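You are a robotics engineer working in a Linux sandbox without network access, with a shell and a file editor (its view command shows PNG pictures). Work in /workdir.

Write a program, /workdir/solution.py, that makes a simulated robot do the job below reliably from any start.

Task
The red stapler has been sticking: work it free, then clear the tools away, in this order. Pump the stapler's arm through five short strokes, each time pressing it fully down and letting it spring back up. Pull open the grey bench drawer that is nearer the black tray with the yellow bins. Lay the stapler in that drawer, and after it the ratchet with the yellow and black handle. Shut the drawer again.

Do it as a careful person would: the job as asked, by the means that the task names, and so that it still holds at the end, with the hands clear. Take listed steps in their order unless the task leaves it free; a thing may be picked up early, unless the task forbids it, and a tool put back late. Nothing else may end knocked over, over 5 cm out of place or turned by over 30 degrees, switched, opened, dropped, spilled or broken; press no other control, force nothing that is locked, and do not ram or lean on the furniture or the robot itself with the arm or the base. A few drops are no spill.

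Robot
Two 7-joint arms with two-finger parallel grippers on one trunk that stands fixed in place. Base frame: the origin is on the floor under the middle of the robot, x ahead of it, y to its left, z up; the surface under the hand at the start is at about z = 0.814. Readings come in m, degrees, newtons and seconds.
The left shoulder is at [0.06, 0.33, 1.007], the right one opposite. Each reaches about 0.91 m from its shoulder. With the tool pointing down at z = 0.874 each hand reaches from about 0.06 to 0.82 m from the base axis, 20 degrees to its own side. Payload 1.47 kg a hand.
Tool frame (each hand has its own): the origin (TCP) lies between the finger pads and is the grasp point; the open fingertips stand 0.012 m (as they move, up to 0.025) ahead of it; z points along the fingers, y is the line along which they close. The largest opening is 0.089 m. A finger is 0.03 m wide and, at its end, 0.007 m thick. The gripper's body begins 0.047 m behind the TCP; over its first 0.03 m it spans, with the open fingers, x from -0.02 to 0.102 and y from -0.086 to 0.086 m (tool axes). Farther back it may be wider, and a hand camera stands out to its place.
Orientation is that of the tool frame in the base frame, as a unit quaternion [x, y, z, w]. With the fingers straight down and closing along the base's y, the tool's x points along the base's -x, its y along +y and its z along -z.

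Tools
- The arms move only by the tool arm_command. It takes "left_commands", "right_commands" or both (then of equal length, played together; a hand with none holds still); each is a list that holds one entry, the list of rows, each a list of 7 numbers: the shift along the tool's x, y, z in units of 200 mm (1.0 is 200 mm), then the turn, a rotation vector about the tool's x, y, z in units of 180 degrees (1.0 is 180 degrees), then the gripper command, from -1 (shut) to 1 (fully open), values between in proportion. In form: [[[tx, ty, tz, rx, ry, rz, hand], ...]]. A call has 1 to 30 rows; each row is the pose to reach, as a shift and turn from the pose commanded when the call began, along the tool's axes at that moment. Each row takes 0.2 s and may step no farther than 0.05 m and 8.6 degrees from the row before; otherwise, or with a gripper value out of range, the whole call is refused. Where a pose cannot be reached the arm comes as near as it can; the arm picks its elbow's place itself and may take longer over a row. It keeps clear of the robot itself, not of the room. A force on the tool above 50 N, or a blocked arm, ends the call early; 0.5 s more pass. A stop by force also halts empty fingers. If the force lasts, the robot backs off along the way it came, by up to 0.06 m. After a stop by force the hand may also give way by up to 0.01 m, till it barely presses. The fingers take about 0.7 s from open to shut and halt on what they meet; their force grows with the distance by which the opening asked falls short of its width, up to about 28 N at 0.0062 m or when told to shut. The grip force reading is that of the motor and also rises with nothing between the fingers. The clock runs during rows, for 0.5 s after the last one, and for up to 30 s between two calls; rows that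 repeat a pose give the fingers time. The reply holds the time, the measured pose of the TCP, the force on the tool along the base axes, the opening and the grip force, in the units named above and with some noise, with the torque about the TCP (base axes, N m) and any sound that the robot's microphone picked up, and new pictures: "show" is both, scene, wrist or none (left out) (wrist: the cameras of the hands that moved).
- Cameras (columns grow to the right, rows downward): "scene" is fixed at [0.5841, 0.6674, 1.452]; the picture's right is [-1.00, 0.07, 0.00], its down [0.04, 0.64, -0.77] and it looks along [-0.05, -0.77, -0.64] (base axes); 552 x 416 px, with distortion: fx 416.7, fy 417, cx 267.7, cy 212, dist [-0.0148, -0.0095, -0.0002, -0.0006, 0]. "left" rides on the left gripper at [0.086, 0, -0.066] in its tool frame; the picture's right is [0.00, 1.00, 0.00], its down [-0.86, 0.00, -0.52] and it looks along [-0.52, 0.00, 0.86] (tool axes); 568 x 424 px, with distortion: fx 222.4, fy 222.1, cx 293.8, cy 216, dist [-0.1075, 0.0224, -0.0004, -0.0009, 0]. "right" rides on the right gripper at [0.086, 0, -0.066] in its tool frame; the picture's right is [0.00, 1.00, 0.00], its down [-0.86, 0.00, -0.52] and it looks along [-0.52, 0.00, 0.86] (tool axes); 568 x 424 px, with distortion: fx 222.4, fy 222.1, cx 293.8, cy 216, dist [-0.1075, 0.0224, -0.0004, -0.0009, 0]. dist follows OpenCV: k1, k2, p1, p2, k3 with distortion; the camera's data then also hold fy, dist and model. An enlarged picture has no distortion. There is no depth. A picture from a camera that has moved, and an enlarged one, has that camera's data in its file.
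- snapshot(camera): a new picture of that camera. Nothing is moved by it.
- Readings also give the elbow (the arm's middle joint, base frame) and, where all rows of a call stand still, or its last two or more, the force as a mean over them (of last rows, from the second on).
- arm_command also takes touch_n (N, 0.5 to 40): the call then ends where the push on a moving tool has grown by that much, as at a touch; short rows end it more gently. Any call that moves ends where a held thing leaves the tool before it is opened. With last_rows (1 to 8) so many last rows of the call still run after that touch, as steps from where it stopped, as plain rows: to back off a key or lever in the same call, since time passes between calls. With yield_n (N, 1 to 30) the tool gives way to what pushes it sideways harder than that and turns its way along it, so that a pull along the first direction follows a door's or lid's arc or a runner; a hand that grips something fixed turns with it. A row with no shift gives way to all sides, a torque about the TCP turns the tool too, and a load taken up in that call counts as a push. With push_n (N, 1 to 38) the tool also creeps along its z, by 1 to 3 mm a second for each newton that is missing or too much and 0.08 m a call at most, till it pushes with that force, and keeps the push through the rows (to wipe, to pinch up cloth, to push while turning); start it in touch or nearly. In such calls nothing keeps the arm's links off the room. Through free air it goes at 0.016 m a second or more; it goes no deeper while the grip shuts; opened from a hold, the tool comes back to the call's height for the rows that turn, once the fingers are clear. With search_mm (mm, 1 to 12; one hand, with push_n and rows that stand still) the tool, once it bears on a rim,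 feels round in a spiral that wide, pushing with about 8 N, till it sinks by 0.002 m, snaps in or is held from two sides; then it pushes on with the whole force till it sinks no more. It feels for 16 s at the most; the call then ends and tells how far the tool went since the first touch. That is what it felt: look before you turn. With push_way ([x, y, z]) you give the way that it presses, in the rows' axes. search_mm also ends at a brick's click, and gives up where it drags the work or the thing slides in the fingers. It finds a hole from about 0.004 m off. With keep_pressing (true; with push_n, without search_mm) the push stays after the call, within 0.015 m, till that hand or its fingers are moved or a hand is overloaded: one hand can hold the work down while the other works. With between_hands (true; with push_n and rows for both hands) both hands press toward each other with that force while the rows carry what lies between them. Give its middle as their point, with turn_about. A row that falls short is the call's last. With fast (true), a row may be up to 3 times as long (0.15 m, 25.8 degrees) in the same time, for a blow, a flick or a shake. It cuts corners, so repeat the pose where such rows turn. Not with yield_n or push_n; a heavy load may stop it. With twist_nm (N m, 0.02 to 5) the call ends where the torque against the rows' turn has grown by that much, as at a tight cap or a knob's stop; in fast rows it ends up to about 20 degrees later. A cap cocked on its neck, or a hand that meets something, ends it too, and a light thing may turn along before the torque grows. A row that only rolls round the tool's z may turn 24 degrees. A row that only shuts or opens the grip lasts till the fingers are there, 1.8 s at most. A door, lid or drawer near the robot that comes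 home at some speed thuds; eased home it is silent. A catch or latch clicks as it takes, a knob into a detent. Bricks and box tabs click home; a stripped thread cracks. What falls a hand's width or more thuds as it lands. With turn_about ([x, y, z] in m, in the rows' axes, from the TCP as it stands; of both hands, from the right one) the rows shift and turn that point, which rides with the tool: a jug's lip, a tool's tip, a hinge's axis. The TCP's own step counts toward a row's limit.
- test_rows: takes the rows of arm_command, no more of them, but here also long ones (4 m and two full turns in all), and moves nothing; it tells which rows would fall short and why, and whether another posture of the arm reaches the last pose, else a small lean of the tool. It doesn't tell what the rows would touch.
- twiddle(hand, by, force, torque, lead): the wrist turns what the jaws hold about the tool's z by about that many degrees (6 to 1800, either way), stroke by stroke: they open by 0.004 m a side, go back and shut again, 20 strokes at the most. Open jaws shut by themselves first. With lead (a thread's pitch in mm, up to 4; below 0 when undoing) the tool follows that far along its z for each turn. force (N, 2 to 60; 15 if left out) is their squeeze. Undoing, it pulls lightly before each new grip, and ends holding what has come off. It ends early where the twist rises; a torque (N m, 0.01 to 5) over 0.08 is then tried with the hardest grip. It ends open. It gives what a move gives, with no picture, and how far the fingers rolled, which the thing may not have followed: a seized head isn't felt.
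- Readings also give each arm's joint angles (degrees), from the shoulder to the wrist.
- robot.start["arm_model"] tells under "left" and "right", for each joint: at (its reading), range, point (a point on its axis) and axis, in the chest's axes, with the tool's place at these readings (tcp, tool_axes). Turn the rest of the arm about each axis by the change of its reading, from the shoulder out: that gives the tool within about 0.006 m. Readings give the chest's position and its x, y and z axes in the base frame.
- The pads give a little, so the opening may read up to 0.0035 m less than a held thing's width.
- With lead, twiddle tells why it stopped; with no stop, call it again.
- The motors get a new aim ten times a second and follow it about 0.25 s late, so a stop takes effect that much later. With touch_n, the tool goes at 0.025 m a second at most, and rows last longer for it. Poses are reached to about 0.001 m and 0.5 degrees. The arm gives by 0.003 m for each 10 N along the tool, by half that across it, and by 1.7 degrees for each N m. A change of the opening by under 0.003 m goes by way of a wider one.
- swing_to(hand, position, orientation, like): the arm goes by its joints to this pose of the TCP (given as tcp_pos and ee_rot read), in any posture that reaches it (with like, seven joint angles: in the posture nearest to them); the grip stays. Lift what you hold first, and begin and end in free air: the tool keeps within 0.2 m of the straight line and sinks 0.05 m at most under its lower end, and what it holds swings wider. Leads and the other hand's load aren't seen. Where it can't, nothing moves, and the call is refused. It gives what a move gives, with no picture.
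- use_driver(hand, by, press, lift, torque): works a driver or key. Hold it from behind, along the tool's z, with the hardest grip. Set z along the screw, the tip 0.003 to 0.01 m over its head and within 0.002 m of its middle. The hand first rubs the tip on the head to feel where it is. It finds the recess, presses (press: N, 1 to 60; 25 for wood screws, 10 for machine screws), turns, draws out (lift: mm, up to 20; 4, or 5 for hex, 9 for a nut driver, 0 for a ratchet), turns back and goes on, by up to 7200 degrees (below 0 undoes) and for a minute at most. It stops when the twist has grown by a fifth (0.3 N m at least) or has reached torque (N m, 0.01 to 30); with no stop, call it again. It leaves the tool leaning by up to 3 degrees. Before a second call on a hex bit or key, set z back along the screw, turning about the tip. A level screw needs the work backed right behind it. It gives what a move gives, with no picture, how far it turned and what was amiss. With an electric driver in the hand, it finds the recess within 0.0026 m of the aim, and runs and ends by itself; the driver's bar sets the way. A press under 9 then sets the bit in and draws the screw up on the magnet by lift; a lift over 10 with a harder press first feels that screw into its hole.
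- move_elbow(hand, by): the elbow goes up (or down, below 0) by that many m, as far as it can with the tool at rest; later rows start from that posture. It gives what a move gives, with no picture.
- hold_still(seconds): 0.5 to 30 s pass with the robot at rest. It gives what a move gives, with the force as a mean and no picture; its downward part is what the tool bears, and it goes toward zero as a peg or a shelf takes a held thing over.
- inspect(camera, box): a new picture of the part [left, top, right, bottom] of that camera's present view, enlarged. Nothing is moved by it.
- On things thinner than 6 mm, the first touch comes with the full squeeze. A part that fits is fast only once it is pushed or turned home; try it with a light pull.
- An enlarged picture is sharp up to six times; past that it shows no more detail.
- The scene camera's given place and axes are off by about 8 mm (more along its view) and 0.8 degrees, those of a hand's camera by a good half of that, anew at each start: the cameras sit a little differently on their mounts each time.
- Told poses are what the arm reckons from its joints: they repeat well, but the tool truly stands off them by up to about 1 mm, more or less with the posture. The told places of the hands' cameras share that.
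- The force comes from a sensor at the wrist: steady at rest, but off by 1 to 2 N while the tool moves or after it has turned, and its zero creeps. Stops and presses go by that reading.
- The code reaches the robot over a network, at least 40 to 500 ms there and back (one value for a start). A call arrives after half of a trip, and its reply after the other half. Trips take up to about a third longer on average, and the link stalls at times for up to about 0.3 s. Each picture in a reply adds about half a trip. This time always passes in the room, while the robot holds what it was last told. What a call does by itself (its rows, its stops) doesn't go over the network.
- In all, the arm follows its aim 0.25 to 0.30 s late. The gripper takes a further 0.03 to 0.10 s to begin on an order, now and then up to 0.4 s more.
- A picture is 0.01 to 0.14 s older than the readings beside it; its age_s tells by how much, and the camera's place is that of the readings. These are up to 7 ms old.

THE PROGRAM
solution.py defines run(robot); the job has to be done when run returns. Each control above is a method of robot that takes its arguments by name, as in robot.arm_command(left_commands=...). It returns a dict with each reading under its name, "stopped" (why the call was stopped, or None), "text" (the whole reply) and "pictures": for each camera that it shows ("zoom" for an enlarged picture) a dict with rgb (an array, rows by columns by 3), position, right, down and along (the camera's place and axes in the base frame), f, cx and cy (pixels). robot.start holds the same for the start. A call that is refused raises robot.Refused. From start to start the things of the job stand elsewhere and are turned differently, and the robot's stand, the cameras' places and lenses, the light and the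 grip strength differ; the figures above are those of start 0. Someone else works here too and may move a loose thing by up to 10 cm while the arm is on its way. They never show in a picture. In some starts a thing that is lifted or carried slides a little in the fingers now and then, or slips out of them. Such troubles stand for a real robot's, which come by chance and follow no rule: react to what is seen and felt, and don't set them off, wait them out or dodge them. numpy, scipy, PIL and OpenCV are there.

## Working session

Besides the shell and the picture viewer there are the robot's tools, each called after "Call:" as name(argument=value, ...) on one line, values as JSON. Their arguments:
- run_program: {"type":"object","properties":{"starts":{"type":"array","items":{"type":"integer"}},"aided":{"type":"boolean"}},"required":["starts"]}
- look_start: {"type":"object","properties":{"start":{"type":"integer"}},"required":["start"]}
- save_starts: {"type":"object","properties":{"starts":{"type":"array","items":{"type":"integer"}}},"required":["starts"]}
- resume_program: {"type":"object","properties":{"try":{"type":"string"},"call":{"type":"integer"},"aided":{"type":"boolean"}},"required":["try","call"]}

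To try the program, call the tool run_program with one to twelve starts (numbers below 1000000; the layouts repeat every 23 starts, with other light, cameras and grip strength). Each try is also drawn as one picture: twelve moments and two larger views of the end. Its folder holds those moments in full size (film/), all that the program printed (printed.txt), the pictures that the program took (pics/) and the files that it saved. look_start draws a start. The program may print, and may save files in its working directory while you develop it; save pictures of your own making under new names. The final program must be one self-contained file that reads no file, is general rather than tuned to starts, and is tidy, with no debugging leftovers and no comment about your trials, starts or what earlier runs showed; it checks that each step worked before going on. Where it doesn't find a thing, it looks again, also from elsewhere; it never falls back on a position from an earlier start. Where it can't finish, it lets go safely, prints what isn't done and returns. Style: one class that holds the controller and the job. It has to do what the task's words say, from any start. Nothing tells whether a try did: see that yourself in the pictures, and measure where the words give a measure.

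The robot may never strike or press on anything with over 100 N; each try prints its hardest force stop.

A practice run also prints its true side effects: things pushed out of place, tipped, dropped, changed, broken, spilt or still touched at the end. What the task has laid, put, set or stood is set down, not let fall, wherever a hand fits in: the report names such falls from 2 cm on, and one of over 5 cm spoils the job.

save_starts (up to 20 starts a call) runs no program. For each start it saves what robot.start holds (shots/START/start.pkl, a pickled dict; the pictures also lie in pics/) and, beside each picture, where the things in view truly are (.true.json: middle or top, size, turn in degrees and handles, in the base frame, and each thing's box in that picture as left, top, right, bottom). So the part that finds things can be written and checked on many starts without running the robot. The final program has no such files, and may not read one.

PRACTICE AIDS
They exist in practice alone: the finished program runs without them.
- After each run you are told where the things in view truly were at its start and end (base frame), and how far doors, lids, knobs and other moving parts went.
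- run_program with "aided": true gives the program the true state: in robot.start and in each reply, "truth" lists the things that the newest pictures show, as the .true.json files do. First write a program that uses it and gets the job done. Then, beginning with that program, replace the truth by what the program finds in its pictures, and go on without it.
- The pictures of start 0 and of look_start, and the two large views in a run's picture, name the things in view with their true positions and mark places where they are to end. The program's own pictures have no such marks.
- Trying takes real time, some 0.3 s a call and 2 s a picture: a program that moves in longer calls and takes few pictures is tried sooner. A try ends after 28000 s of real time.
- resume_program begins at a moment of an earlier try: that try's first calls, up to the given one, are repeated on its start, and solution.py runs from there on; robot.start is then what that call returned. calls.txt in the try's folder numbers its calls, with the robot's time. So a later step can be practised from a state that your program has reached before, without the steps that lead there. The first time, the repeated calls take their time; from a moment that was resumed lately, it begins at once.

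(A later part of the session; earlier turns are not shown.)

```bash
cd /workdir && cat src/c_bench.py src/d_tools.py
```

```text
    # ------------------------------------------------------------------ finding the bench

    def spot_bench(self, view):
        """The best match (score, frame) for the mat's corner: two bright rails, the yellow bins behind one."""
        cell = 0.005
        grid = np.stack(np.meshgrid(*[np.arange(-170, 171) * cell] * 2, [0.0], indexing="ij"), axis=-1)[:, :, 0]
        middle = np.array([*view["position"][:2], TOP_Z])
        layers = np.dstack([self.brightness(view), self.yellow(view), view["free"]])
        from_above = self.sample(layers, self.project(view, middle + grid))

        def mean_over(layer, us, ns):
            """For each place of the mat's corner, the mean of a layer over a rectangle of the bench."""
            size = [max(1, round((high - low) / cell)) for low, high in (us, ns)]
            offset = np.round([(MAT_SIDE - np.mean(us)) / cell, (MAT_FRONT - np.mean(ns)) / cell])
            return ndimage.shift(ndimage.uniform_filter(layer, size, mode="constant"), offset, order=0)

        best = 0.0, None
        for angle in np.radians(np.arange(0, 180, 1.5)):
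            axes = turn(UP, angle)
            light, yellow, seen = np.moveaxis(self.sample(from_above, (grid @ axes.T)[..., 1::-1] / cell + 170), -1, 0)
            seen = ndimage.minimum_filter(seen, 3) > 0.99
            rise_u, rise_n = [np.clip(4 * slope, -1, 1) * seen for slope in np.gradient(light)]
            front = mean_over(rise_n, (MAT_SIDE, 0.05), (MAT_FRONT, MAT_FRONT))
            side = mean_over(-rise_u, (MAT_SIDE, MAT_SIDE), (-0.60, -0.14))
            back = mean_over(-rise_n, (MAT_SIDE, 0.05), (MAT_BACK, MAT_BACK))
            rough = mean_over(np.hypot(rise_u, rise_n), (MAT_SIDE + 0.01, -0.15), (-0.60, MAT_FRONT - 0.01))
            bins = mean_over(yellow * seen, (-0.85, -0.55), (-0.40, -0.14))
            score = (front + side + np.minimum(front, side) + 0.5 * back - 3 * rough) * (0.6 + np.minimum(2 * bins, 0.4))
            peak = np.unravel_index(score.argmax(), score.shape)
            if score[peak] > best[0]:
                best = score[peak], Pose(middle + axes @ (grid[peak] - [MAT_SIDE, MAT_FRONT, TOP_Z]), axes)
        return best

    def mat_edges(self, view, reach):
        """Rays to the mat's edges, sought this far from where they should be: (rays, outward, distance) each."""
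        light = np.dstack([view["rgb"].mean(axis=2), view["free"]])
        across = np.linspace(-reach, reach, 61)
        edges = []
        for outward, level, along, span in [(Y, MAT_FRONT, X, (-0.46, 0.20)), (-Y, -MAT_BACK, X, (-0.46, 0.20)),
                                            (-X, -MAT_SIDE, Y, (-0.68, -0.145))]:
            line = outward * level + TOP_Z * UP + np.arange(*span, 0.01)[:, None] * along
            pixels = self.project(view, self.to_base(line[:, None] + across[:, None] * outward))
            profile, seen = np.moveaxis(self.sample(light, pixels), -1, 0)
            dark = np.median(profile[:, :10], axis=1, keepdims=True)
            bright = profile.max(axis=1, keepdims=True)
            step = np.argmax(profile > (dark + bright) / 2, axis=1)
            good = (seen.min(1) > 0.99) & (bright[:, 0] > 1.35 * dark[:, 0] + 10) & (step > 8) & (step < 54)
            rays = self.sample(view["rays"], pixels)[np.arange(len(step)), step]
            edges.append((rays[good], outward, level))
        return edges

    def place_bench(self, x, y, angle):
        self.bench = Pose(np.array([x, y, 0.0]), turn(UP, angle))

    def fit_bench(self, views):
        """Fit the bench frame and the camera's mount to the mat's edges; gives the count of points that agree."""
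        hand = views[0]["hand"]
        spread = np.r_[[0.005] * 3, np.radians([0.4] * 3), 0.3]

        def misfits(guess, edges):
            self.place_bench(*guess[:3])
            self.mount[hand] = guess[3:9] * spread[:6]
            parts = []
            for view, rays, outward, level in edges:
                points = self.on_level(view, rays, TOP_Z)
                sight = self.to_base(points) - view["position"]
                pixel = dot(sight, sight) / -sight[:, 2] / view["f"] / np.linalg.norm(rays, axis=1)
                parts.append(((points @ outward - level) / pixel - guess[9] * spread[6]) / 0.4)
            return np.concatenate(parts + [np.repeat(guess[3:] / 2, 16)])

        guess = np.r_[self.bench.p[:2], np.arctan2(self.bench.R[1, 0], self.bench.R[0, 0]),
                      self.mount[hand] / spread[:6], 0.0]
        for reach in (0.022, 0.008):
            edges = [(view, *edge) for view in views for edge in self.mat_edges(view, reach)]
            guess = least_squares(misfits, guess, loss="cauchy", f_scale=150 * reach, args=(edges,),
                                  x_scale=np.r_[0.004, 0.004, 0.01, np.ones(7)]).x
            agreeing = np.abs(misfits(guess, edges)[:-16 * 7]) < 2
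        return agreeing.sum()

    # ------------------------------------------------------------------ finding the tools

    def bears(self, point):
        """Whether the bench top, the scale or the open drawer has a surface at this bench point."""
        u, n, z = point
        if z == FLOOR_Z:
            return abs(u) < FLOOR_HALF and -0.14 < n < self.drawer + PANEL_IN and self.drawer > 0.1
        on_scale = box_distance(np.array([u, n]), SCALE[:, :2]) < 0
        return -0.53 < u < 0.3 and -0.78 < n < FRONT_N + 0.01 and on_scale == (z > TOP_Z)

    @staticmethod
    def cap_points(roll):
        """Points on the stapler's red cap, with the stapler upright or rolled onto a side."""
        angle = np.arange(16) * np.pi / 8
        c, s = [np.sign(wave) * np.sqrt(np.abs(wave)) for wave in (np.cos(angle), np.sin(angle))]
        points = np.vstack([np.column_stack([np.full(16, x), half * c, (low + high + (high - low) * s) / 2])
                            for x, half, low, high in CAP])
        _, width, height = STAPLER.size
        return (points - height / 2 * UP) @ turn(X, roll).T + (width if roll else height) / 2 * UP

    def fit_cap(self, view, outline, start):
        """Lay the stapler's cap over an outline in a picture; gives (misfit in m, place)."""
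        camera = self.camera(view)
        ways = turn(UP, np.arange(24) * np.pi / 12)[:, :2, 0].T
        distance = np.linalg.norm(self.to_base(start.p) - camera.p)
        facing = Rotation.align_vectors([unit(outline).mean(axis=0)], [UP])[0].as_matrix()
        rays = outline @ facing
        extent = (rays[:, :2] / rays[:, 2:] @ ways).max(axis=0)
        cap, free = self.cap_points(start.roll), view["free"].astype(np.float32)

        def placed(guess):
            points = self.to_base(cap @ turn(UP, guess[2]).T + [*guess[:2], start.p[2]])
            return points, self.sample(free, self.project(view, points[None]))[0] > 0.5

        def misfits(guess):
            points, shown = placed(guess)
            local = (points - camera.p) @ camera.R @ facing
            spans = local[:, :2] / np.maximum(local[:, 2:], 1e-3) @ ways
            gaps = distance * (extent - spans.max(axis=0))
            return np.where(shown[spans.argmax(axis=0)] | (gaps > 0), gaps, 0.15 * gaps)

        fit = least_squares(misfits, [*start.p[:2], start.yaw], loss="soft_l1", f_scale=0.001,
                            x_scale=[0.01, 0.01, 0.15], max_nfev=25)
        misfit = np.abs(fit.fun).mean() if placed(fit.x)[1].mean() > 0.5 else np.inf
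        return misfit, Place(np.r_[fit.x[:2], start.p[2]], wrap(fit.x[2]), start.roll)

    def stapler_matches(self, view, height):
        """Places on one level at which the stapler explains a red patch: (misfit, place), good below 1."""
        mask = cv2.morphologyEx(self.red(view).astype(np.uint8), cv2.MORPH_OPEN, np.ones((3, 3), np.uint8))
        for contour in cv2.findContours(mask, cv2.RETR_EXTERNAL, cv2.CHAIN_APPROX_NONE)[0]:
            hull = cv2.convexHull(contour)
            outline = view["rays"][hull[:, 0, 1], hull[:, 0, 0]]
            flat = self.on_level(view, outline, height + 0.04)[:, :2]
            centre, sides, angle = cv2.minAreaRect(flat.astype(np.float32))
            if not (0.09 < max(sides) < 0.2 and min(sides) > 0.012 and self.bears([*centre, height])):
                continue
            inside = cv2.fillConvexPoly(np.zeros_like(mask), hull, 1) > 0
            if mask[inside].sum() < 0.72 * (view["free"] | mask)[inside].sum():
                continue
            yaw = np.radians(angle + 90 * (sides[1] > sides[0]))
            for half_turn, roll in itertools.product((0, np.pi), (0.0, np.pi / 2, -np.pi / 2)):
                misfit, place = self.fit_cap(view, outline, Place(np.r_[centre, height], yaw + half_turn, roll))
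                yield misfit / 0.0025 + 0.12 * (roll != 0), place

    def ratchet_matches(self, view, height):
        """Places on one level at which the ratchet explains the picture: (misfit, place), good below 1."""
        layers = np.dstack([self.yellow(view), self.brightness(view), view["free"]]).astype(np.float32)

        def look_up(points):
            points = np.concatenate([points, np.full(points.shape[:2] + (1,), height + 0.016)], axis=2)
            return np.moveaxis(self.sample(layers, self.project(view, self.to_base(points))), -1, 0)

        def under(guesses, x, y):
            """The layers at points of the ratchet, for each guess (u, n, yaw)."""
            c, s = np.cos(guesses[:, 2:]), np.sin(guesses[:, 2:])
            return look_up(guesses[:, None, :2] + np.stack([c * x - s * y, s * x + c * y], axis=-1))

        x, y = combos(np.arange(-0.1085, 0.012, 0.003), np.arange(-0.0195, 0.02, 0.003))
        end = (x < -0.083) & (np.hypot((x + 0.086) / 0.0155, y / 0.015) < 1)
        collar = (np.abs(x + 0.009) < 0.013) & (np.abs(y) < 0.012)
        rubber = (np.abs(x + 0.052) < 0.027) & (np.abs(y) < 0.011)

        def likeness(guesses):
            yellow, light, seen = under(guesses, x, y)

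            def mean(values, where):
                return (values * seen * where).sum(1, keepdims=True) / ((seen * where).sum(1, keepdims=True) + 1e-6)

            product = np.clip((mean(light, end | collar) - mean(light, rubber)) / 0.2, 0, 1)
            for band, zone in ((end, x < -0.052), (collar, x > -0.052)):
                a, b = yellow - mean(yellow, zone), band - mean(band, zone)
                match = mean(a * b, zone) / np.sqrt((mean(a * a, zone) + 0.003) * mean(b * b, zone) + 1e-9)
                product *= np.maximum(match, 0) * (seen[:, band].mean(1, keepdims=True) > 0.4)
            return np.sqrt(product[:, 0])

        def round_head(guess):
            angle, radius = combos(np.arange(24) * np.pi / 12, np.arange(0.011, 0.0225, 0.001))
            _, light, seen = under(guess[None], 0.083 + radius * np.cos(angle), radius * np.sin(angle))
            contrast = np.percentile(np.ptp(light.reshape(24, -1), axis=1), 25)
            return min(contrast / 0.5, 1) if seen.mean() > 0.8 else 0.5

        cells = np.stack(np.meshgrid(np.arange(-0.56, 0.32, 0.003), np.arange(-0.80, 0.32, 0.003)), axis=-1)
        yellow = look_up(cells)[0]
        spots = cv2.GaussianBlur(yellow, (0, 0), 2) - cv2.GaussianBlur(yellow, (0, 0), 6)
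        for spot in cells[(spots > 0.15) & (spots == ndimage.maximum_filter(spots, 7))]:
            if not self.bears([*spot, height]):
                continue
            yaws = np.radians(np.arange(0, 360, 5.0))
            guesses = np.column_stack([spot + 0.009 * turn(UP, yaws)[:, :2, 0], yaws])
            scores = likeness(guesses)
            for size in (0.003, 0.003, 0.0015, 0.0007) if scores.max() > 0.3 else ():
                guesses = guesses[scores.argmax()] + size * combos((-1, 0, 1), (-1, 0, 1), (-24, -12, 0, 12, 24)).T
                scores = likeness(guesses)
            best = guesses[scores.argmax()]
            misfit = (1 - scores.max()) / 0.34 + 0.6 * (1 - round_head(best))
            yield misfit, Place(np.r_[best[:2], height], wrap(best[2]), 0.0)

    def recognise(self, view, kind, near=None):
        """Where a picture shows a tool to lie, or None. Of like matches, one that lies as seen before wins."""
        def rank(match):
            misfit, place = match
            familiar = near is not None and place.roll == near.roll and abs(wrap(place.yaw - near.yaw)) < 0.5
            return misfit - 0.12 * familiar

        search = self.stapler_matches if kind is STAPLER else self.ratchet_matches
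        matches = [match for height in (TOP_Z, FLOOR_Z, SCALE[1, 2]) for match in search(view, height)]
        misfit, place = min(matches, key=rank, default=(np.inf, None))
        return place if misfit < 1 else None
```

```bash
cd /workdir && cat devlog.py off.py t3.py t6.py mont.py tab.py; ls; ls runs
```

```text
import pickle
class Dev(Job):
    n=0
    def call(self, control, **a):
        r=super().call(control, **a)
        for t in r.get('truth') or []: self.truth[t['name']]=t
        return r
    def picture(self,hand):
        v=super().picture(hand)
        pickle.dump({'pic':v,'truth':dict(self.truth),'pose':tuple(self.pose(hand)),'width':self.width(hand),'tag':self.tag},open(f'v_{self.n:02d}.pkl','wb')); self.n+=1
        return v
def run(robot):
    j=Dev(robot); j.truth={t['name']:t for t in robot.start['truth']}; T=j.truth
    j.tag='first'
    j.park('left')
    j.travel('right',j.camera_pose(np.array([0.70,-0.28,TOP_Z]),0.48,0.0,np.radians(10),0.0)); j.picture('right')
    d=T['right bench drawer']; n=unit(d['axis']); j.bench=Pose(np.array(d['handles'][0])*[1,1,0],np.column_stack([np.cross(n,UP),n,UP]))
    j.tag='survey'
    j.look_at('right',[-0.33,-0.33,TOP_Z],0.42,0,-70)
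    j.look_at('right',[-0.36,-0.16,TOP_Z],0.24,0,0)
    j.look_at('right',[-0.2,-0.05,TOP_Z],0.36,10,70)
    j.tag='handle'
    j.look_at('right',[0,0.04,HANDLE_Z],0.38,10,0)
    j.tag='ratchet'
    j.look_at('right',j.to_bench(T['ratchet']['centre']),0.26)
    j.tag='stapler'
    j.look_at('right',j.to_bench(T['stapler']['centre']),0.26)
    j.look_at('right',j.to_bench(T['stapler']['centre']),0.24,35,-45,70)
    j.look_at('right',j.to_bench(T['stapler']['centre']),0.24,35,45,-70)
import pickle,glob,time,sys,json
exec(''.join(open(f).read() for f in sorted(glob.glob('/workdir/src/[a-y]_*.py'))))
np.set_printoptions(precision=4,suppress=True,linewidth=200)
class Rb:
    start=pickle.load(open('/workdir/shots/0/start.pkl','rb'))
    class Refused(Exception): pass
    def snapshot(s,camera): return s.rep
def mkview(j,d):
    v=d['pic']; h=v.get('hand','right')
    j.robot.rep={'pictures':{h:v},h+'_tcp_pos':d['pose'][0],h+'_ee_rot':Rotation.from_matrix(d['pose'][1]).as_quat(),h+'_grip_width':d['width']}
    w=Job.picture(j,h); w['truth']=d.get('truth'); w['tag']=d.get('tag'); return w
def load(run):
    j=Job(Rb()); return j,[mkview(j,pickle.load(open(f,'rb'))) for f in sorted(glob.glob(run+'/v_*.pkl'))]
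def truebench(T):
    d=T['right bench drawer']; n=unit(d['axis']); return Pose(np.array(d['handles'][0])*[1,1,0]-n*d['now'],np.column_stack([np.cross(n,UP),n,UP]))
def berr(b,t): return np.r_[1000*((b.p-t.p)@t.R)[:2],np.degrees(Rotation.from_matrix(b.R@t.R.T).as_rotvec()[2])].round(2)
def save(f,im): cv2.imwrite(f,np.ascontiguousarray(im[...,::-1]))
def grid(ims,c):
    ims=list(ims)+[ims[0]*0]*(-len(ims)%c); return np.vstack([np.hstack(ims[i:i+c]) for i in range(0,len(ims),c)])
def trueplace(j,T,kind):
    t=T[kind.name]; c=j.to_bench(np.r_[t['centre'][:2],t['foot_top_z'][0]])
    a=unit(np.cross(T['stapler arm']['axis'],UP)) if kind.name=='stapler' else turn(UP,np.radians(t['yaw']))[:,0]
    a=a@j.bench.R; return Place(c,np.arctan2(a[1],a[0]),0)
def matches(j,v,kind):
    f=j.stapler_matches if kind is STAPLER else j.ratchet_matches
    return sorted([m for h in (TOP_Z,FLOOR_Z,SCALE[1,2]) for m in f(v,h)],key=lambda m:m[0])
from off import *
for run in sorted(glob.glob('runs/005_*')):
    j,V=load(run); tb=truebench(V[0]['truth']); t=time.time()
    sc,j.bench=j.spot_bench(V[0]); t1=time.time()-t; e0=berr(j.bench,tb)
    c1=j.fit_bench(V[:1]); e1=berr(j.bench,tb)
    c=j.fit_bench(V[:4]); m=j.mount['right']; print(run,'%.2f %.1fs'%(sc,t1),e0,c1,e1,c,berr(j.bench,tb),(m[:3]*1000).round(1),np.degrees(m[3:]).round(2))
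    c=j.fit_bench(V[4:]); m=j.mount['right']; print(' '*70,c,berr(j.bench,tb),(m[:3]*1000).round(1),np.degrees(m[3:]).round(2))
from off import *
M=pickle.load(open('mounts.pkl','rb'))
for run in sorted(glob.glob('runs/005_*')):
    j,V=load(run); j.mount['right']=M[run]; j.bench=truebench(V[0]['truth'])
    for kind in (STAPLER,RATCHET):
        out=[]; t0=time.time()
        for v in V:
            m=matches(j,v,kind); t=trueplace(j,v['truth'],kind)
            ok=lambda p:np.linalg.norm(p.p-t.p)<0.01 and abs(wrap(p.yaw-t.yaw))<0.2
            g=[x for x in m if ok(x[1])]; b=[x[0] for x in m if not ok(x[1])]+[9]
            out.append(('%.0f|%.2f'%(1000*np.linalg.norm(g[0][1].p-t.p),g[0][0]) if g else '-')+'/%.2f'%b[0])
        print(run[-2:],kind.name[:2],' '.join(out).replace('0.','.').replace('9.00',''),'%.1fs'%(time.time()-t0))
import sys,glob,os
from PIL import Image, ImageDraw
out=sys.argv[1]; cols=int(sys.argv[2]); w=int(sys.argv[3]); h=w*3//4; fs=sys.argv[4:]
rows=(len(fs)+cols-1)//cols
M=Image.new('RGB',(w*cols,h*rows))
for i,f in enumerate(fs):
    im=Image.open(f).convert('RGB'); sz=im.size; k=min(w/im.width,h/im.height); im=im.resize((int(im.width*k),int(im.height*k)),Image.LANCZOS)
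    ImageDraw.Draw(im).text((4,4),f.replace('/pics','').replace('runs/','')[-34:],fill=(0,255,0))
    M.paste(im,(w*(i%cols),h*(i//cols)))
M.save(out)
import pickle, json, glob, numpy as np
from PIL import Image, ImageDraw
np.set_printoptions(precision=3, suppress=True, linewidth=200)
for s in range(23):
    st=pickle.load(open(f'shots/{s}/start.pkl','rb'))
    T={t['name']:t for t in json.load(open(f'shots/{s}/pics/000_scene.true.json'))['things']}
    d=T['right bench drawer']; h=np.array(d['handles'][0][:2]); n=np.array(d['axis'][:2]); n/=np.linalg.norm(n); u=np.array([n[1],-n[0]])
    def B(p): p=np.array(p[:2])-h; return np.array([p@u,p@n])
    sp=T['stapler']; r=T['ratchet']
    sh=np.array([0.06,-0.33])
    print(s,'H',h,round(np.degrees(np.arctan2(n[1],n[0]))),'S',sp['centre'][:2],sp['yaw'],B(sp['centre']),'d%.2f'%np.linalg.norm(sp['centre'][:2]-sh),'R',r['centre'][:2],r['yaw'],B(r['centre']),'d%.2f'%np.linalg.norm(r['centre'][:2]-sh))
for cam in ['scene','left','right']:
  for k in range(0,28,12):
    M=Image.new('RGB',(568*4,424*3))
    for i,s in enumerate(range(k,min(28,k+12))):
        im=Image.fromarray(pickle.load(open(f'shots/{s}/start.pkl','rb'))['pictures'][cam]['rgb'])
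        ImageDraw.Draw(im).text((5,5),str(s),fill=(0,255,0))
        M.paste(im,(568*(i%4),424*(i//4)))
    M.save(f'pics/m_{cam}_{k}.png')
devlog.py
lib_explore.py
m2.py
mont.py
mounts.pkl
off.py
pics
runs
shots
solution.py
src
start0
t1.py
t2.py
t3.py
t4.py
t5.py
t6.py
t7.py
tab.py
tools.py
003_start0
004_start0
005_start10
005_start13
005_start2
005_start20
005_start21
005_start5
```

```bash
cd /workdir && python3 tab.py 2>&1 | head -30; python3 t3.py; python3 t6.py; ls runs/004_start0 pics; cat lib_explore.py | head -80
```

```text
0 H [0.733 0.089] 135 S [0.636, -0.139] 75.0 [-0.23  -0.093] d0.61 R [0.738, -0.373] 112.0 [-0.323 -0.33 ] d0.68
1 H [0.804 0.089] 135 S [0.723, -0.348] 172.0 [-0.366 -0.252] d0.66 R [0.627, -0.21] 38.0 [-0.337 -0.086] d0.58
2 H [0.839 0.124] 135 S [0.763, -0.136] -15.0 [-0.238 -0.13 ] d0.73 R [0.627, -0.28] 147.0 [-0.436 -0.136] d0.57
3 H [0.733 0.089] 135 S [0.628, -0.318] 74.0 [-0.362 -0.214] d0.57 R [0.798, -0.505] 86.0 [-0.374 -0.466] d0.76
4 H [0.768 0.124] 135 S [0.917, -0.38] -5.0 [-0.251 -0.462] d0.86 R [0.65, -0.242] 70.0 [-0.342 -0.175] d0.60
5 H [0.768 0.053] 135 S [0.632, -0.366] -122.0 [-0.392 -0.2  ] d0.57 R [0.757, -0.467] 146.0 [-0.375 -0.36 ] d0.71
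6 H [0.698 0.124] 135 S [0.656, -0.266] -174.0 [-0.305 -0.246] d0.60 R [0.554, -0.21] 50.0 [-0.338 -0.134] d0.51
7 H [0.698 0.053] 135 S [0.75, -0.35] 139.0 [-0.248 -0.322] d0.69 R [0.656, -0.401] 137.0 [-0.351 -0.291] d0.60
8 H [0.768 0.195] 135 S [0.734, -0.182] -12.0 [-0.291 -0.243] d0.69 R [0.611, -0.222] 150.0 [-0.406 -0.184] d0.56
9 H [0.733 0.16 ] 135 S [0.605, -0.172] -64.0 [-0.325 -0.144] d0.57 R [0.723, -0.414] -56.0 [-0.413 -0.399] d0.67
10 H [0.506 0.181] 180 S [0.835, -0.108] 40.0 [-0.289 -0.329] d0.81 R [0.695, -0.261] -34.0 [-0.442 -0.189] d0.64
11 H [0.804 0.16 ] 135 S [0.822, -0.158] 154.0 [-0.212 -0.238] d0.78 R [0.71, -0.293] 162.0 [-0.387 -0.254] d0.65
12 H [0.804 0.159] 135 S [0.848, -0.165] 151.0 [-0.198 -0.26 ] d0.81 R [0.633, -0.202] 29.0 [-0.376 -0.134] d0.59
13 H [ 0.486 -0.088] 135 S [0.736, -0.428] -158.0 [-0.064 -0.417] d0.68 R [0.721, -0.71] 86.0 [-0.274 -0.606] d0.76
14 H [0.804 0.16 ] 135 S [0.784, -0.194] 145.0 [-0.264 -0.236] d0.74 R [0.709, -0.387] 146.0 [-0.454 -0.32 ] d0.65
15 H [0.733 0.089] 135 S [0.555, -0.289] 52.0 [-0.393 -0.141] d0.50 R [0.698, -0.388] 70.0 [-0.362 -0.313] d0.64
16 H [0.768 0.124] 135 S [0.58, -0.184] -153.0 [-0.351 -0.085] d0.54 R [0.69, -0.374] 70.0 [-0.407 -0.297] d0.63
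17 H [0.733 0.16 ] 135 S [0.557, -0.134] 62.0 [-0.332 -0.083] d0.53 R [0.681, -0.3] 57.0 [-0.362 -0.288] d0.62
18 H [0.733 0.16 ] 135 S [0.72, -0.076] -52.0 [-0.176 -0.158] d0.71 R [0.692, -0.37] 53.0 [-0.404 -0.346] d0.63
19 H [0.698 0.124] 135 S [0.633, -0.142] -102.0 [-0.234 -0.142] d0.60 R [0.562, -0.299] -68.0 [-0.395 -0.203] d0.50
20 H [0.506 0.081] 180 S [0.883, -0.09] 171.0 [-0.171 -0.377] d0.86 R [0.805, -0.188] -10.0 [-0.269 -0.299] d0.76
21 H [0.804 0.16 ] 135 S [0.806, -0.232] 128.0 [-0.276 -0.279] d0.75 R [0.557, -0.187] -134.0 [-0.42  -0.071] d0.52
22 H [ 0.556 -0.088] 135 S [0.593, -0.508] 101.0 [-0.271 -0.323] d0.56 R [0.695, -0.733] 8.0 [-0.358 -0.554] d0.75
runs/005_start10 2.08 2.1s [-5.9 -3.5 -0. ] 104 [-9.12 -5.54 -0.01] 378 [-0.45 -0.89 -0.01] [-6.5  2.2 -2. ] [-0.27 -0.23 -0.04]
                                                                       223 [-1.6  -3.87 -0.35] [-6.5  2.9 -3.1] [ 0.01 -0.    0.23]
runs/005_start13 0.87 2.3s [-534.59 -279.65   91.5 ] 81 [-531.43 -271.29   90.44] 236 [-534.94 -287.91   90.58] [ 1.4  2.6 -4.5] [ 0.58  0.06 -0.67]
                                                                       153 [-537.93 -292.28   90.2 ] [ 2.  -0.5 -9.1] [ 0.56 -0.09 -0.12]
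runs/005_start2 2.39 2.3s [-1.65  0.01  0.  ] 117 [-3.1   0.13  0.05] 368 [ 1.1   0.89 -0.1 ] [-6.1  2.3  4.8] [0.54 0.22 0.18]
                                                                       292 [ 0.52 -0.28  0.05] [-6.9  0.2  5.4] [0.33 0.69 0.09]
runs/005_start20 2.13 2.0s [ 5.3 -2.8 -0. ] 106 [ 2.89 -4.02 -0.2 ] 391 [ 1.18 -0.67 -0.06] [-1.7  0.2 -3.8] [-0.36  0.35 -0.11]
                                                                       193 [ 1.34 -2.97 -0.22] [-0.9 -0.3 -5.2] [-0.11  0.28  0.04]
runs/005_start21 2.51 1.8s [-7.18  5.3   1.5 ] 120 [-4.34  4.33  0.57] 320 [-0.29 -1.63 -0.18] [-0.8 -1.5  3.9] [-0.28  0.03  0.68]
                                                                       205 [-0.86 -2.85 -0.18] [-1.7 -2.3  3. ] [-0.44  0.35  0.72]
runs/005_start5 2.44 2.2s [-1.38  0.16  0.  ] 117 [ 0.27  1.9  -0.06] 377 [ 0.81 -1.64 -0.14] [ 5.7 -0.1 10.6] [-0.07 -0.32  0.08]
                                                                       304 [ 0.44 -2.07 -0.02] [ 6.  -3.6  9.6] [-0.37 -0.19 -0.03]
10 st 0|.13/1.77 1|.18/1.38 -/ 1|.78/1.09 -/ -/ 0|.21/.31 0|.21/1.70 0|.19/.67 0.6s
10 ra 2|.34/1.27 2|.27/1.08 1|.25/1.17 3|.71/1.11 -/3.24 1|.20/1.17 8|.61/1.23 -/3.18 -/1.71 1.4s
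13 st 1|.31/.53 2|inf/3.02 -/ 3|.18/.72 -/ 4|.12/1.73 1|.15/.23 2|.20/1.87 1|.19/.32 0.7s
13 ra 3|.65/1.41 2|.54/1.26 -/3.10 -/2.62 -/ 0|.22/1.33 -/2.40 -/3.26 -/1.17 1.1s
t2 st 1|.32/1.23 1|.32/.27 0|.32/.50 1|.17/1.39 1|inf/inf -/ 1|.36/.47 0|.29/.68 1|.15/1.36 1.0s
t2 ra 1|.60/1.25 1|.64/1.17 1|.20/1.36 5|.66/1.09 -/ 1|.48/1.37 7|.74/1.37 -/3.24 7|1.10/1.60 1.0s
20 st 0|.19/1.75 1|.26/1.18 -/ 0|.20/2.26 -/ 0|.26/.37 0|.19/.71 1|.24/.33 1|.28/1.32 0.7s
20 ra 2|.49/1.21 2|.38/1.25 5|.68/1.17 1|.79/1.21 -/3.47 0|.22/1.40 1|.33/1.17 2|.32/1.29 5|.38/1.24 1.1s
21 st 1|.22/.98 1|.32/.43 -/ 1|.30/2.49 -/ -/ 1|.19/.32 2|.20/1.50 1|.21/2.16 0.9s
21 ra 4|.54/1.45 6|.64/1.41 3|.39/1.48 -/1.46 -/3.24 4|.66/1.44 -/2.59 -/2.55 -/1.88 1.2s
t5 st 1|.33/.92 1|.19/.31 1|.35/1.20 1|.19/.42 -/ 1|.23/.34 1|.21/.27 0|.27/1.60 1|.42/1.38 0.8s
t5 ra 2|.53/1.31 1|.31/1.34 -/2.25 -/2.97 -/3.24 0|.25/1.14 -/2.18 3|.37/1.30 3|.98/1.60 1.1s
pics:
a.png
m_left_0.png
m_left_12.png
m_left_24.png
m_right_0.png
m_right_12.png
m_right_24.png
m_scene_0.png
m_scene_12.png
m_scene_24.png

runs/004_start0:
calls.txt
film
film.png
pics
printed.txt
solution.py
x_00_g_side.pkl
x_00_g_side.png
x_01_g_side_shut.pkl
x_01_g_side_shut.png
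x_02_g_front_shut.pkl
x_02_g_front_shut.png
x_03_g_front_60.pkl
x_03_g_front_60.png
x_04_g_front_open.pkl
x_04_g_front_open.png
x_05_over.pkl
x_05_over.png
x_06_pre_press.pkl
x_06_pre_press.png
x_07_pre_press.pkl
x_07_pre_press.png
x_08_pressed.pkl
x_08_pressed.png
x_09_sc_pressed.pkl
x_09_sc_pressed.png
x_10_handle_far.pkl
x_10_handle_far.png
x_11_handle_far_z.pkl
x_11_handle_far_z.png
x_12_handle_near.pkl
x_12_handle_near.png
x_13_handle_at.pkl
x_13_handle_at.png
x_14_handle_at_sc.pkl
x_14_handle_at_sc.png
x_15_open_sc.pkl
x_15_open_sc.png
x_16_inside.pkl
x_16_inside.png
x_17_inside2.pkl
x_17_inside2.png
x_18_end_sc.pkl
x_18_end_sc.png
x_19_inside3.pkl
x_19_inside3.png
x_20_inside4.pkl
x_20_inside4.png
x_21_in_sc.pkl
x_21_in_sc.png
import numpy as np, pickle, time
from scipy.spatial.transform import Rotation as Rot
np.set_printoptions(precision=4, suppress=True, linewidth=200)
def unit(v): v=np.asarray(v,float); return v/np.linalg.norm(v)
def frame(z,x):
    z=unit(z); x=np.asarray(x,float); x=unit(x-z*(x@z)); return np.column_stack([x,np.cross(z,x),z])
UP=np.array([0,0,1.])
class X:
    def __init__(s,robot):
        s.r=robot; s.st=robot.start; s.g={'left':1.,'right':1.}; s.n=0; s.truth={}
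        s.up(robot.start)
    def up(s,rep):
        if 'left_tcp_pos' in rep or 'right_tcp_pos' in rep: s.st={**s.st,**rep}
        for t in rep.get('truth') or []:
            if isinstance(t,dict): s.truth[t['name']]=t
        return rep
    def pose(s,h): return np.array(s.st[h+'_tcp_pos']),Rot.from_quat(s.st[h+'_ee_rot']).as_matrix()
    def move(s,h,p=None,R=None,g=None,step=0.03,hold=0,**kw):
        p0,R0=s.pose(h); p=p0 if p is None else np.asarray(p,float); R=R0 if R is None else R
        if g is not None: s.g[h]=g
        d=R0.T@(p-p0); w=Rot.from_matrix(R0.T@R).as_rotvec()
        n=int(max(1,np.ceil(np.linalg.norm(d)/step),np.ceil(np.degrees(np.linalg.norm(w))/8)))
        m=min(n,30-hold)
        rows=[[*(d*k/n/0.2),*(w*k/n/np.pi),s.g[h]] for k in range(1,m+1)]
        rows+=[rows[-1]]*hold
        rep=s.up(s.r.arm_command(**{h+'_commands':[[[float(x) for x in r] for r in rows]]},**kw))
        if m<n and not rep['stopped']: return s.move(h,p,R,g,step,hold,**kw)
        p1,R1=s.pose(h)
        print(h,'t',rep['t'],'p',p1,'err',p1-p,'%.1f'%np.degrees(Rot.from_matrix(R1.T@R).magnitude()),'F',rep[h+'_force'],'w',rep[h+'_grip_width'],rep[h+'_gripper_force'],'q',rep[h+'_joint angles'],rep['stopped'])
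        return rep
    def shot(s,cam,name,box=None):
        rep=s.up(s.r.snapshot(camera=cam) if box is None else s.r.inspect(camera=cam,box=[int(b) for b in box]))
        pic=list(rep['pictures'].values())[0]
        pickle.dump({'pic':pic,'truth':rep.get('truth')},open(f'x_{s.n:02d}_{name}.pkl','wb')); s.n+=1
        return pic
def proj(pic,P):
    d=np.asarray(P,float)-pic['position']; z=d@pic['along']; x=d@pic['right']/z; y=d@pic['down']/z
    k=pic.get('dist',np.zeros(5)); r=x*x+y*y; g=1+k[0]*r+k[1]*r*r
    return np.stack([pic['f']*x*g+pic['cx'],pic['f']*y*g+pic['cy']],-1)
def boxat(pic,P,w):
    u,v=proj(pic,P); H,W=pic['rgb'].shape[:2]; u=np.clip(u,w,W-w); v=np.clip(v,.75*w,H-.75*w); return [u-w,v-.75*w,u+w,v+.75*w]
def fk(model,q):
    q=np.atleast_2d(q); N=len(q); dq=np.radians(q-model['at'])
    R=np.tile(np.eye(3),(N,1,1)); t=np.tile([0,0,1.007],(N,1)); P=[];A=[]
    for i in range(7):
        p=np.array(model['point'][i]); a=unit(model['axis'][i])
        P.append(R@p+t); A.append(R@a)
        R=R@Rot.from_rotvec(dq[:,i:i+1]*a).as_matrix(); t=P[-1]-R@p
    return np.stack(P,1),np.stack(A,1),R@np.array(model['tcp'])+t,R@np.array(model['tool_axes']).T
def ik(model,p,R):
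    rg=np.array(model['range']); sg=np.sign(model['axis'][0][2]); sh=np.array(model['point'][0])
    az=np.degrees(np.arctan2(p[1]-sh[1],p[0]-sh[0]))*sg
    q=np.array([[az,20,0,100,q5,60,q7] for q5 in(-70,0,70) for q7 in(-110,0,110)],float)
    for it in range(80):
        P,A,t,T=fk(model,q)
        e=np.c_[p-t,0.3*Rot.from_matrix(R@T.transpose(0,2,1)).as_rotvec()]
        J=np.concatenate([np.cross(A,t[:,None]-P),0.3*A],2).transpose(0,2,1); J[:,:,2]=0
        d=(J.transpose(0,2,1)@np.linalg.solve(J@J.transpose(0,2,1)+4e-4*np.eye(6),e[...,None]))[...,0]
        d*=np.minimum(1,0.3/np.abs(d).max(1,keepdims=True).clip(1e-9))
        q=np.clip(q+np.degrees(d),rg[:,0]+3,rg[:,1]-3)
    err=np.linalg.norm(e,axis=1); c=err*1e5+np.abs(q[:,4])+0.3*np.abs(q[:,6])+200*(q[:,5]<0); k=c.argmin()
    return q[k],err[k]
def swing(x,h,p,R):
    q,e=ik(x.r.start['arm_model'][h],np.asarray(p,float),R)
    try: rep=x.up(x.r.swing_to(hand=h,position=[float(v) for v in p],orientation=Rot.from_matrix(R).as_quat().tolist(),like=q.tolist()))
    except x.r.Refused as ex: print('REFUSED',ex,q,e); return
    print('swing',h,'t',rep['t'],np.array(rep[h+'_tcp_pos'])-p,'q',rep[h+'_joint angles'],'plan',q.round(0),'%.4f'%e,rep['stopped'])
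```

View /workdir/start0/pics/000_scene.png

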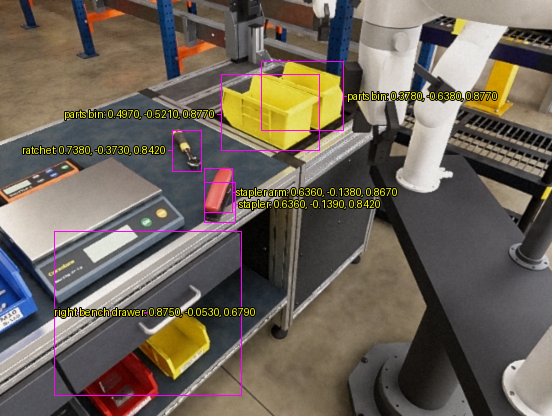

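```bash
cd /workdir && python3 mont.py pics/a.png 3 568 runs/004_start0/x_16_inside.png runs/004_start0/x_17_inside2.png runs/004_start0/x_19_inside3.png runs/004_start0/x_20_inside4.png runs/004_start0/x_12_handle_near.png runs/004_start0/x_13_handle_at.png runs/004_start0/x_10_handle_far.png runs/004_start0/x_06_pre_press.png runs/004_start0/x_08_pressed.png; cat runs/004_start0/printed.txt | cut -c1-260 | head -70
```

```text
swing left t 4.4 [0.0006 0.0002 0.0003] q [44.2, 22.4, -0.9, 83.5, -23.3, 92.1, 38.4] plan [ 43.  22.   0.  84. -24.  92.  39.] 0.0000 None
g_side [0.5006, 0.0502, 1.0003] [0.965, -0.066, 0.017, -0.254] 0.0888
left t 6.4 p [0.4995 0.0502 1.0002] err [-0.0011  0.     -0.0001] 0.0 F [0.7, -0.5, 0.1] w 0.0 22.6 q [44.2, 22.2, -0.9, 83.8, -23.3, 92.0, 38.5] None
g_side_shut [0.4995, 0.0502, 1.0002] [0.965, -0.066, 0.017, -0.254] 0.0
swing left t 9.2 [0.0004 0.     0.0001] q [43.3, 22.4, 0.2, 83.6, -23.7, 92.1, 128.9] plan [ 43.  22.   0.  84. -24.  92. 129.] 0.0000 None
g_front_shut [0.5004, 0.05, 1.0001] [0.727, 0.638, 0.192, -0.167] 0.0
left t 11.2 p [0.5004 0.0499 1.0001] err [ 0.     -0.0001  0.    ] 0.2 F [0.6, -0.4, 0.1] w 0.0605 0.1 q [43.3, 22.4, 0.2, 83.6, -23.6, 92.1, 128.9] None
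g_front_60 [0.5004, 0.0499, 1.0001] [0.728, 0.637, 0.192, -0.167] 0.0605
left t 12.8 p [0.5004 0.0499 1.    ] err [ 0.      0.     -0.0001] 0.0 F [0.7, -0.2, 0.3] w 0.0888 0.1 q [43.3, 22.4, 0.2, 83.6, -23.6, 92.1, 128.9] None
g_front_open [0.5004, 0.0499, 1.0] [0.728, 0.637, 0.192, -0.167] 0.0888
swing left t 16.6 [ 0.0001  0.0004 -0.0001] q [-11.0, -25.1, -0.5, 119.4, -0.3, 85.6, -11.5] plan [-12. -25.   0. 119.  -0.  86. -12.] 0.0000 None
swing right t 20.1 [ 0.0005  0.0003 -0.0002] q [-0.3, -5.5, 3.8, 97.0, -1.8, 57.4, 4.2] plan [ 4. -5.  0. 97. -2. 58.  4.] 0.0000 None
right t 24.1 p [ 0.6245 -0.1779  0.9223] err [-0.0015  0.0001  0.0003] 0.2 F [0.0, 1.0, -0.2] w 0.0 21.9 q [10.8, 24.1, 5.2, 92.5, -2.5, 63.4, 31.2] None
right t 26.1 p [ 0.6266 -0.1781  0.9224] err [ 0.0006 -0.0001  0.0004] 0.2 F [-0.2, 1.0, -0.2] w 0.0 22.5 q [10.8, 24.5, 5.1, 92.0, -2.5, 63.5, 31.2] None
right t 28.4 p [ 0.6268 -0.1783  0.907 ] err [ 0.0008 -0.0003  0.025 ] 0.4 F [0.2, 0.0, 1.4] w 0.0 22.7 q [10.8, 25.6, 5.1, 92.7, -2.4, 62.0, 31.1] stopped in row 8 (right hand): the force on the tool changed by as much as was asked; the commanded pose now lie
0 [0.6265, -0.1786, 0.9053] [-0.5, -1.1, 1.9] None []
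1 [0.6268, -0.1786, 0.9036] [-0.6, -1.8, 2.7] None []
2 [0.6268, -0.179, 0.9019] [-0.7, -1.2, 3.3] None []
3 [0.6268, -0.1792, 0.9009] [0.1, -2.5, 3.8] None []
4 [0.6272, -0.1791, 0.8991] [-1.1, -2.1, 4.2] None []
5 [0.6269, -0.1792, 0.8973] [-0.4, -2.2, 4.4] None []
6 [0.627, -0.1796, 0.8958] [-0.5, -2.4, 4.7] None []
7 [0.6268, -0.1799, 0.8939] [-0.9, -2.6, 5.9] None ['heard: thud']
8 [0.6268, -0.18, 0.8939] [-2.7, -3.9, 8.6] None []
9 [0.6269, -0.1799, 0.8938] [-3.8, -4.3, 11.1] None []
10 [0.627, -0.1799, 0.8936] [-5.1, -3.4, 13.9] None []
11 [0.6272, -0.1798, 0.8935] [-6.6, -3.9, 17.0] None []
12 [0.6277, -0.1794, 0.8937] [-8.3, -4.3, 19.9] None []
13 [0.6279, -0.1794, 0.8937] [-7.6, -4.7, 22.3] None []
14 [0.6281, -0.1793, 0.8937] [-9.3, -5.0, 25.1] None []
15 [0.6282, -0.1794, 0.8937] [-10.6, -5.5, 28.3] None []
16 [0.6284, -0.1793, 0.8937] [-9.9, -5.6, 30.4] None []
17 [0.6287, -0.1792, 0.8937] [-11.4, -6.2, 33.1] None []
18 [0.6293, -0.179, 0.8936] [-12.6, -6.4, 36.2] None []
9.0 {'name': 'stapler', 'centre': [0.638, -0.138, 0.842], 'size': [0.15, 0.038, 0.032], 'yaw': 76.0, 'tilt': 0, 'foot_top_z': [0.826, 0.858]}
right t 57.7 p [ 0.4994 -0.3488  1.1508] err [-0.0006  0.0012  0.0008] 0.3 F [0.2, 0.1, -0.4] w 0.0888 0.0 q [0.2, -5.1, -2.3, 92.3, -0.4, 93.0, 12.5] None
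swing left t 59.5 [-0.0003 -0.0004 -0.0002] q [12.5, 15.4, 0.5, 102.2, 26.2, 38.4, -49.3] plan [ 13.  15.   0. 102.  26.  38. -49.] 0.0000 None
swing left t 62.4 [-0.0003  0.0005  0.    ] q [13.4, 39.3, 0.2, 105.7, 112.6, 25.7, -46.3] plan [ 14.  39.   0. 106. 113.  26. -46.] 0.0000 None
left t 64.1 p [0.6786 0.1436 0.7647] err [ 0.0001 -0.0001  0.0004] 0.2 F [0.2, -0.4, 0.1] w 0.0448 0.0 q [13.5, 39.2, 0.2, 105.7, 112.5, 25.7, -46.2] None
left t 68.9 p [0.7325 0.0893 0.699 ] err [-0.0005  0.0003 -0.001 ] 0.1 F [-1.5, 0.9, 0.0] w 0.0448 0.0 q [17.7, 58.0, 0.5, 83.9, 111.8, 21.9, -41.9] None
left t 70.9 p [0.7334 0.0885 0.7004] err [ 0.0009 -0.0008  0.0014] 0.3 F [-0.2, -0.2, 2.6] w 0.0115 27.8 q [17.7, 58.0, 0.6, 83.7, 111.7, 21.8, -41.4] None
left t 72.0 p [0.7274 0.0944 0.7004] err [ 0.0011 -0.0012  0.    ] 0.3 F [4.1, -2.2, 0.7] w 0.0115 27.9 q [17.2, 56.8, 0.5, 85.8, 113.2, 22.4, -43.4] None
left t 73.2 p [0.7121 0.1095 0.7003] err [-0.0001 -0.0002 -0.0001] 0.1 F [3.8, -2.2, 1.2] w 0.0115 27.6 q [16.1, 54.0, 0.4, 90.7, 115.6, 23.9, -47.2] None
left t 75.5 p [0.662  0.1595 0.7005] err [-0.0007  0.0003  0.0001] 0.3 F [3.6, -2.2, 0.1] w 0.0115 28.1 q [12.4, 46.0, -1.1, 105.6, 120.9, 29.9, -56.9] None
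left t 78.1 p [0.5924 0.2289 0.7005] err [ 0.0004 -0.001   0.0001] 0.2 F [3.4, -3.1, 0.0] w 0.0115 27.6 q [6.9, 37.4, -4.2, 122.8, 121.9, 38.8, -66.1] None
left t 81.0 p [0.5211 0.3005 0.7006] err [-0.0002 -0.0001  0.0002] 0.2 F [1.6, -2.9, 2.1] w 0.0115 27.6 q [0.1, 31.4, -9.1, 136.1, 116.1, 47.2, -72.1] None
{'name': 'right bench drawer', 'centre': [0.663, 0.159, 0.679], 'handles': [[0.521, 0.301, 0.7]], 'moves': 'slides', 'axis': [-0.71, 0.71, 0.0], 'now': 0.3001, 'shut_open': [0.0, 0.36]}
left t 82.8 p [0.5204 0.3027 0.7001] err [-0.0007  0.0022 -0.0005] 0.7 F [0.2, -0.3, 0.0] w 0.044 0.0 q [0.0, 31.4, -9.4, 136.2, 115.9, 47.4, -72.8] None
left t 83.8 p [0.4876 0.335  0.7382] err [-0.0003 -0.0002 -0.0005] 0.3 F [0.3, -0.1, -0.2] w 0.044 0.1 q [-3.2, 21.7, -12.8, 143.8, 107.3, 48.4, -69.5] None
swing left t 86.3 [ 0.0002 -0.0005  0.0007] q [12.8, 15.6, -0.1, 109.7, 31.4, 31.8, -56.1] plan [ 13.  16.   0. 110.  32.  32. -56.] 0.0000 None
left t 88.2 p [0.6623 0.1594 0.9503] err [-0.0002  0.0002 -0.0004] 0.0 F [0.2, -0.2, 0.2] w 0.0888 0.0 q [12.8, 15.6, -0.1, 109.8, 31.5, 31.8, -56.1] None
left t 90.6 p [0.662  0.3716 0.8991] err [-0.0003 -0.0002 -0.0009] 0.2 F [0.2, -0.2, 0.5] w 0.0888 0.0 q [-7.5, 19.8, -3.1, 109.4, 42.9, 40.3, -86.3] None
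swing left t 92.5 [0.     0.0002 0.0001] q [-48.5, -22.6, -0.1, 117.4, 0.2, 84.8, -48.6] plan [-48. -22.   0. 117.  -0.  85. -48.] 0.0000 None
right t 96.9 p [0.6036 0.0983 0.966 ] err [-0.0092 -0.0402  0.016 ] 5.0 F [-0.4, 0.3, -0.7] w 0.0 22.4 q [36.1, 64.2, 13.8, 18.1, -12.7, 97.9, 0.4] None
right t 99.5 p [0.6123 0.1378 0.7497] err [-0.0005 -0.0007 -0.0003] 0.1 F [0.2, 0.7, 0.0] w 0.0 23.2 q [38.0, 76.5, 8.2, 31.2, -8.5, 72.5, 2.4] None
right t 103.0 p [0.6114 0.1366 0.6851] err [-0.0014 -0.0019  0.0851] 0.2 F [-0.1, -0.3, -0.1] w 0.0 22.5 q [39.2, 86.4, 5.0, 23.3, -5.5, 70.0, 1.3] None
right t 106.0 p [0.6102 0.1368 0.8514] err [-0.0026 -0.0017 -0.0986] 0.5 F [0.2, -0.1, 0.1] w 0.0 22.6 q [40.2, 74.8, 1.0, 17.5, -1.1, 86.9, 0.5] None
```

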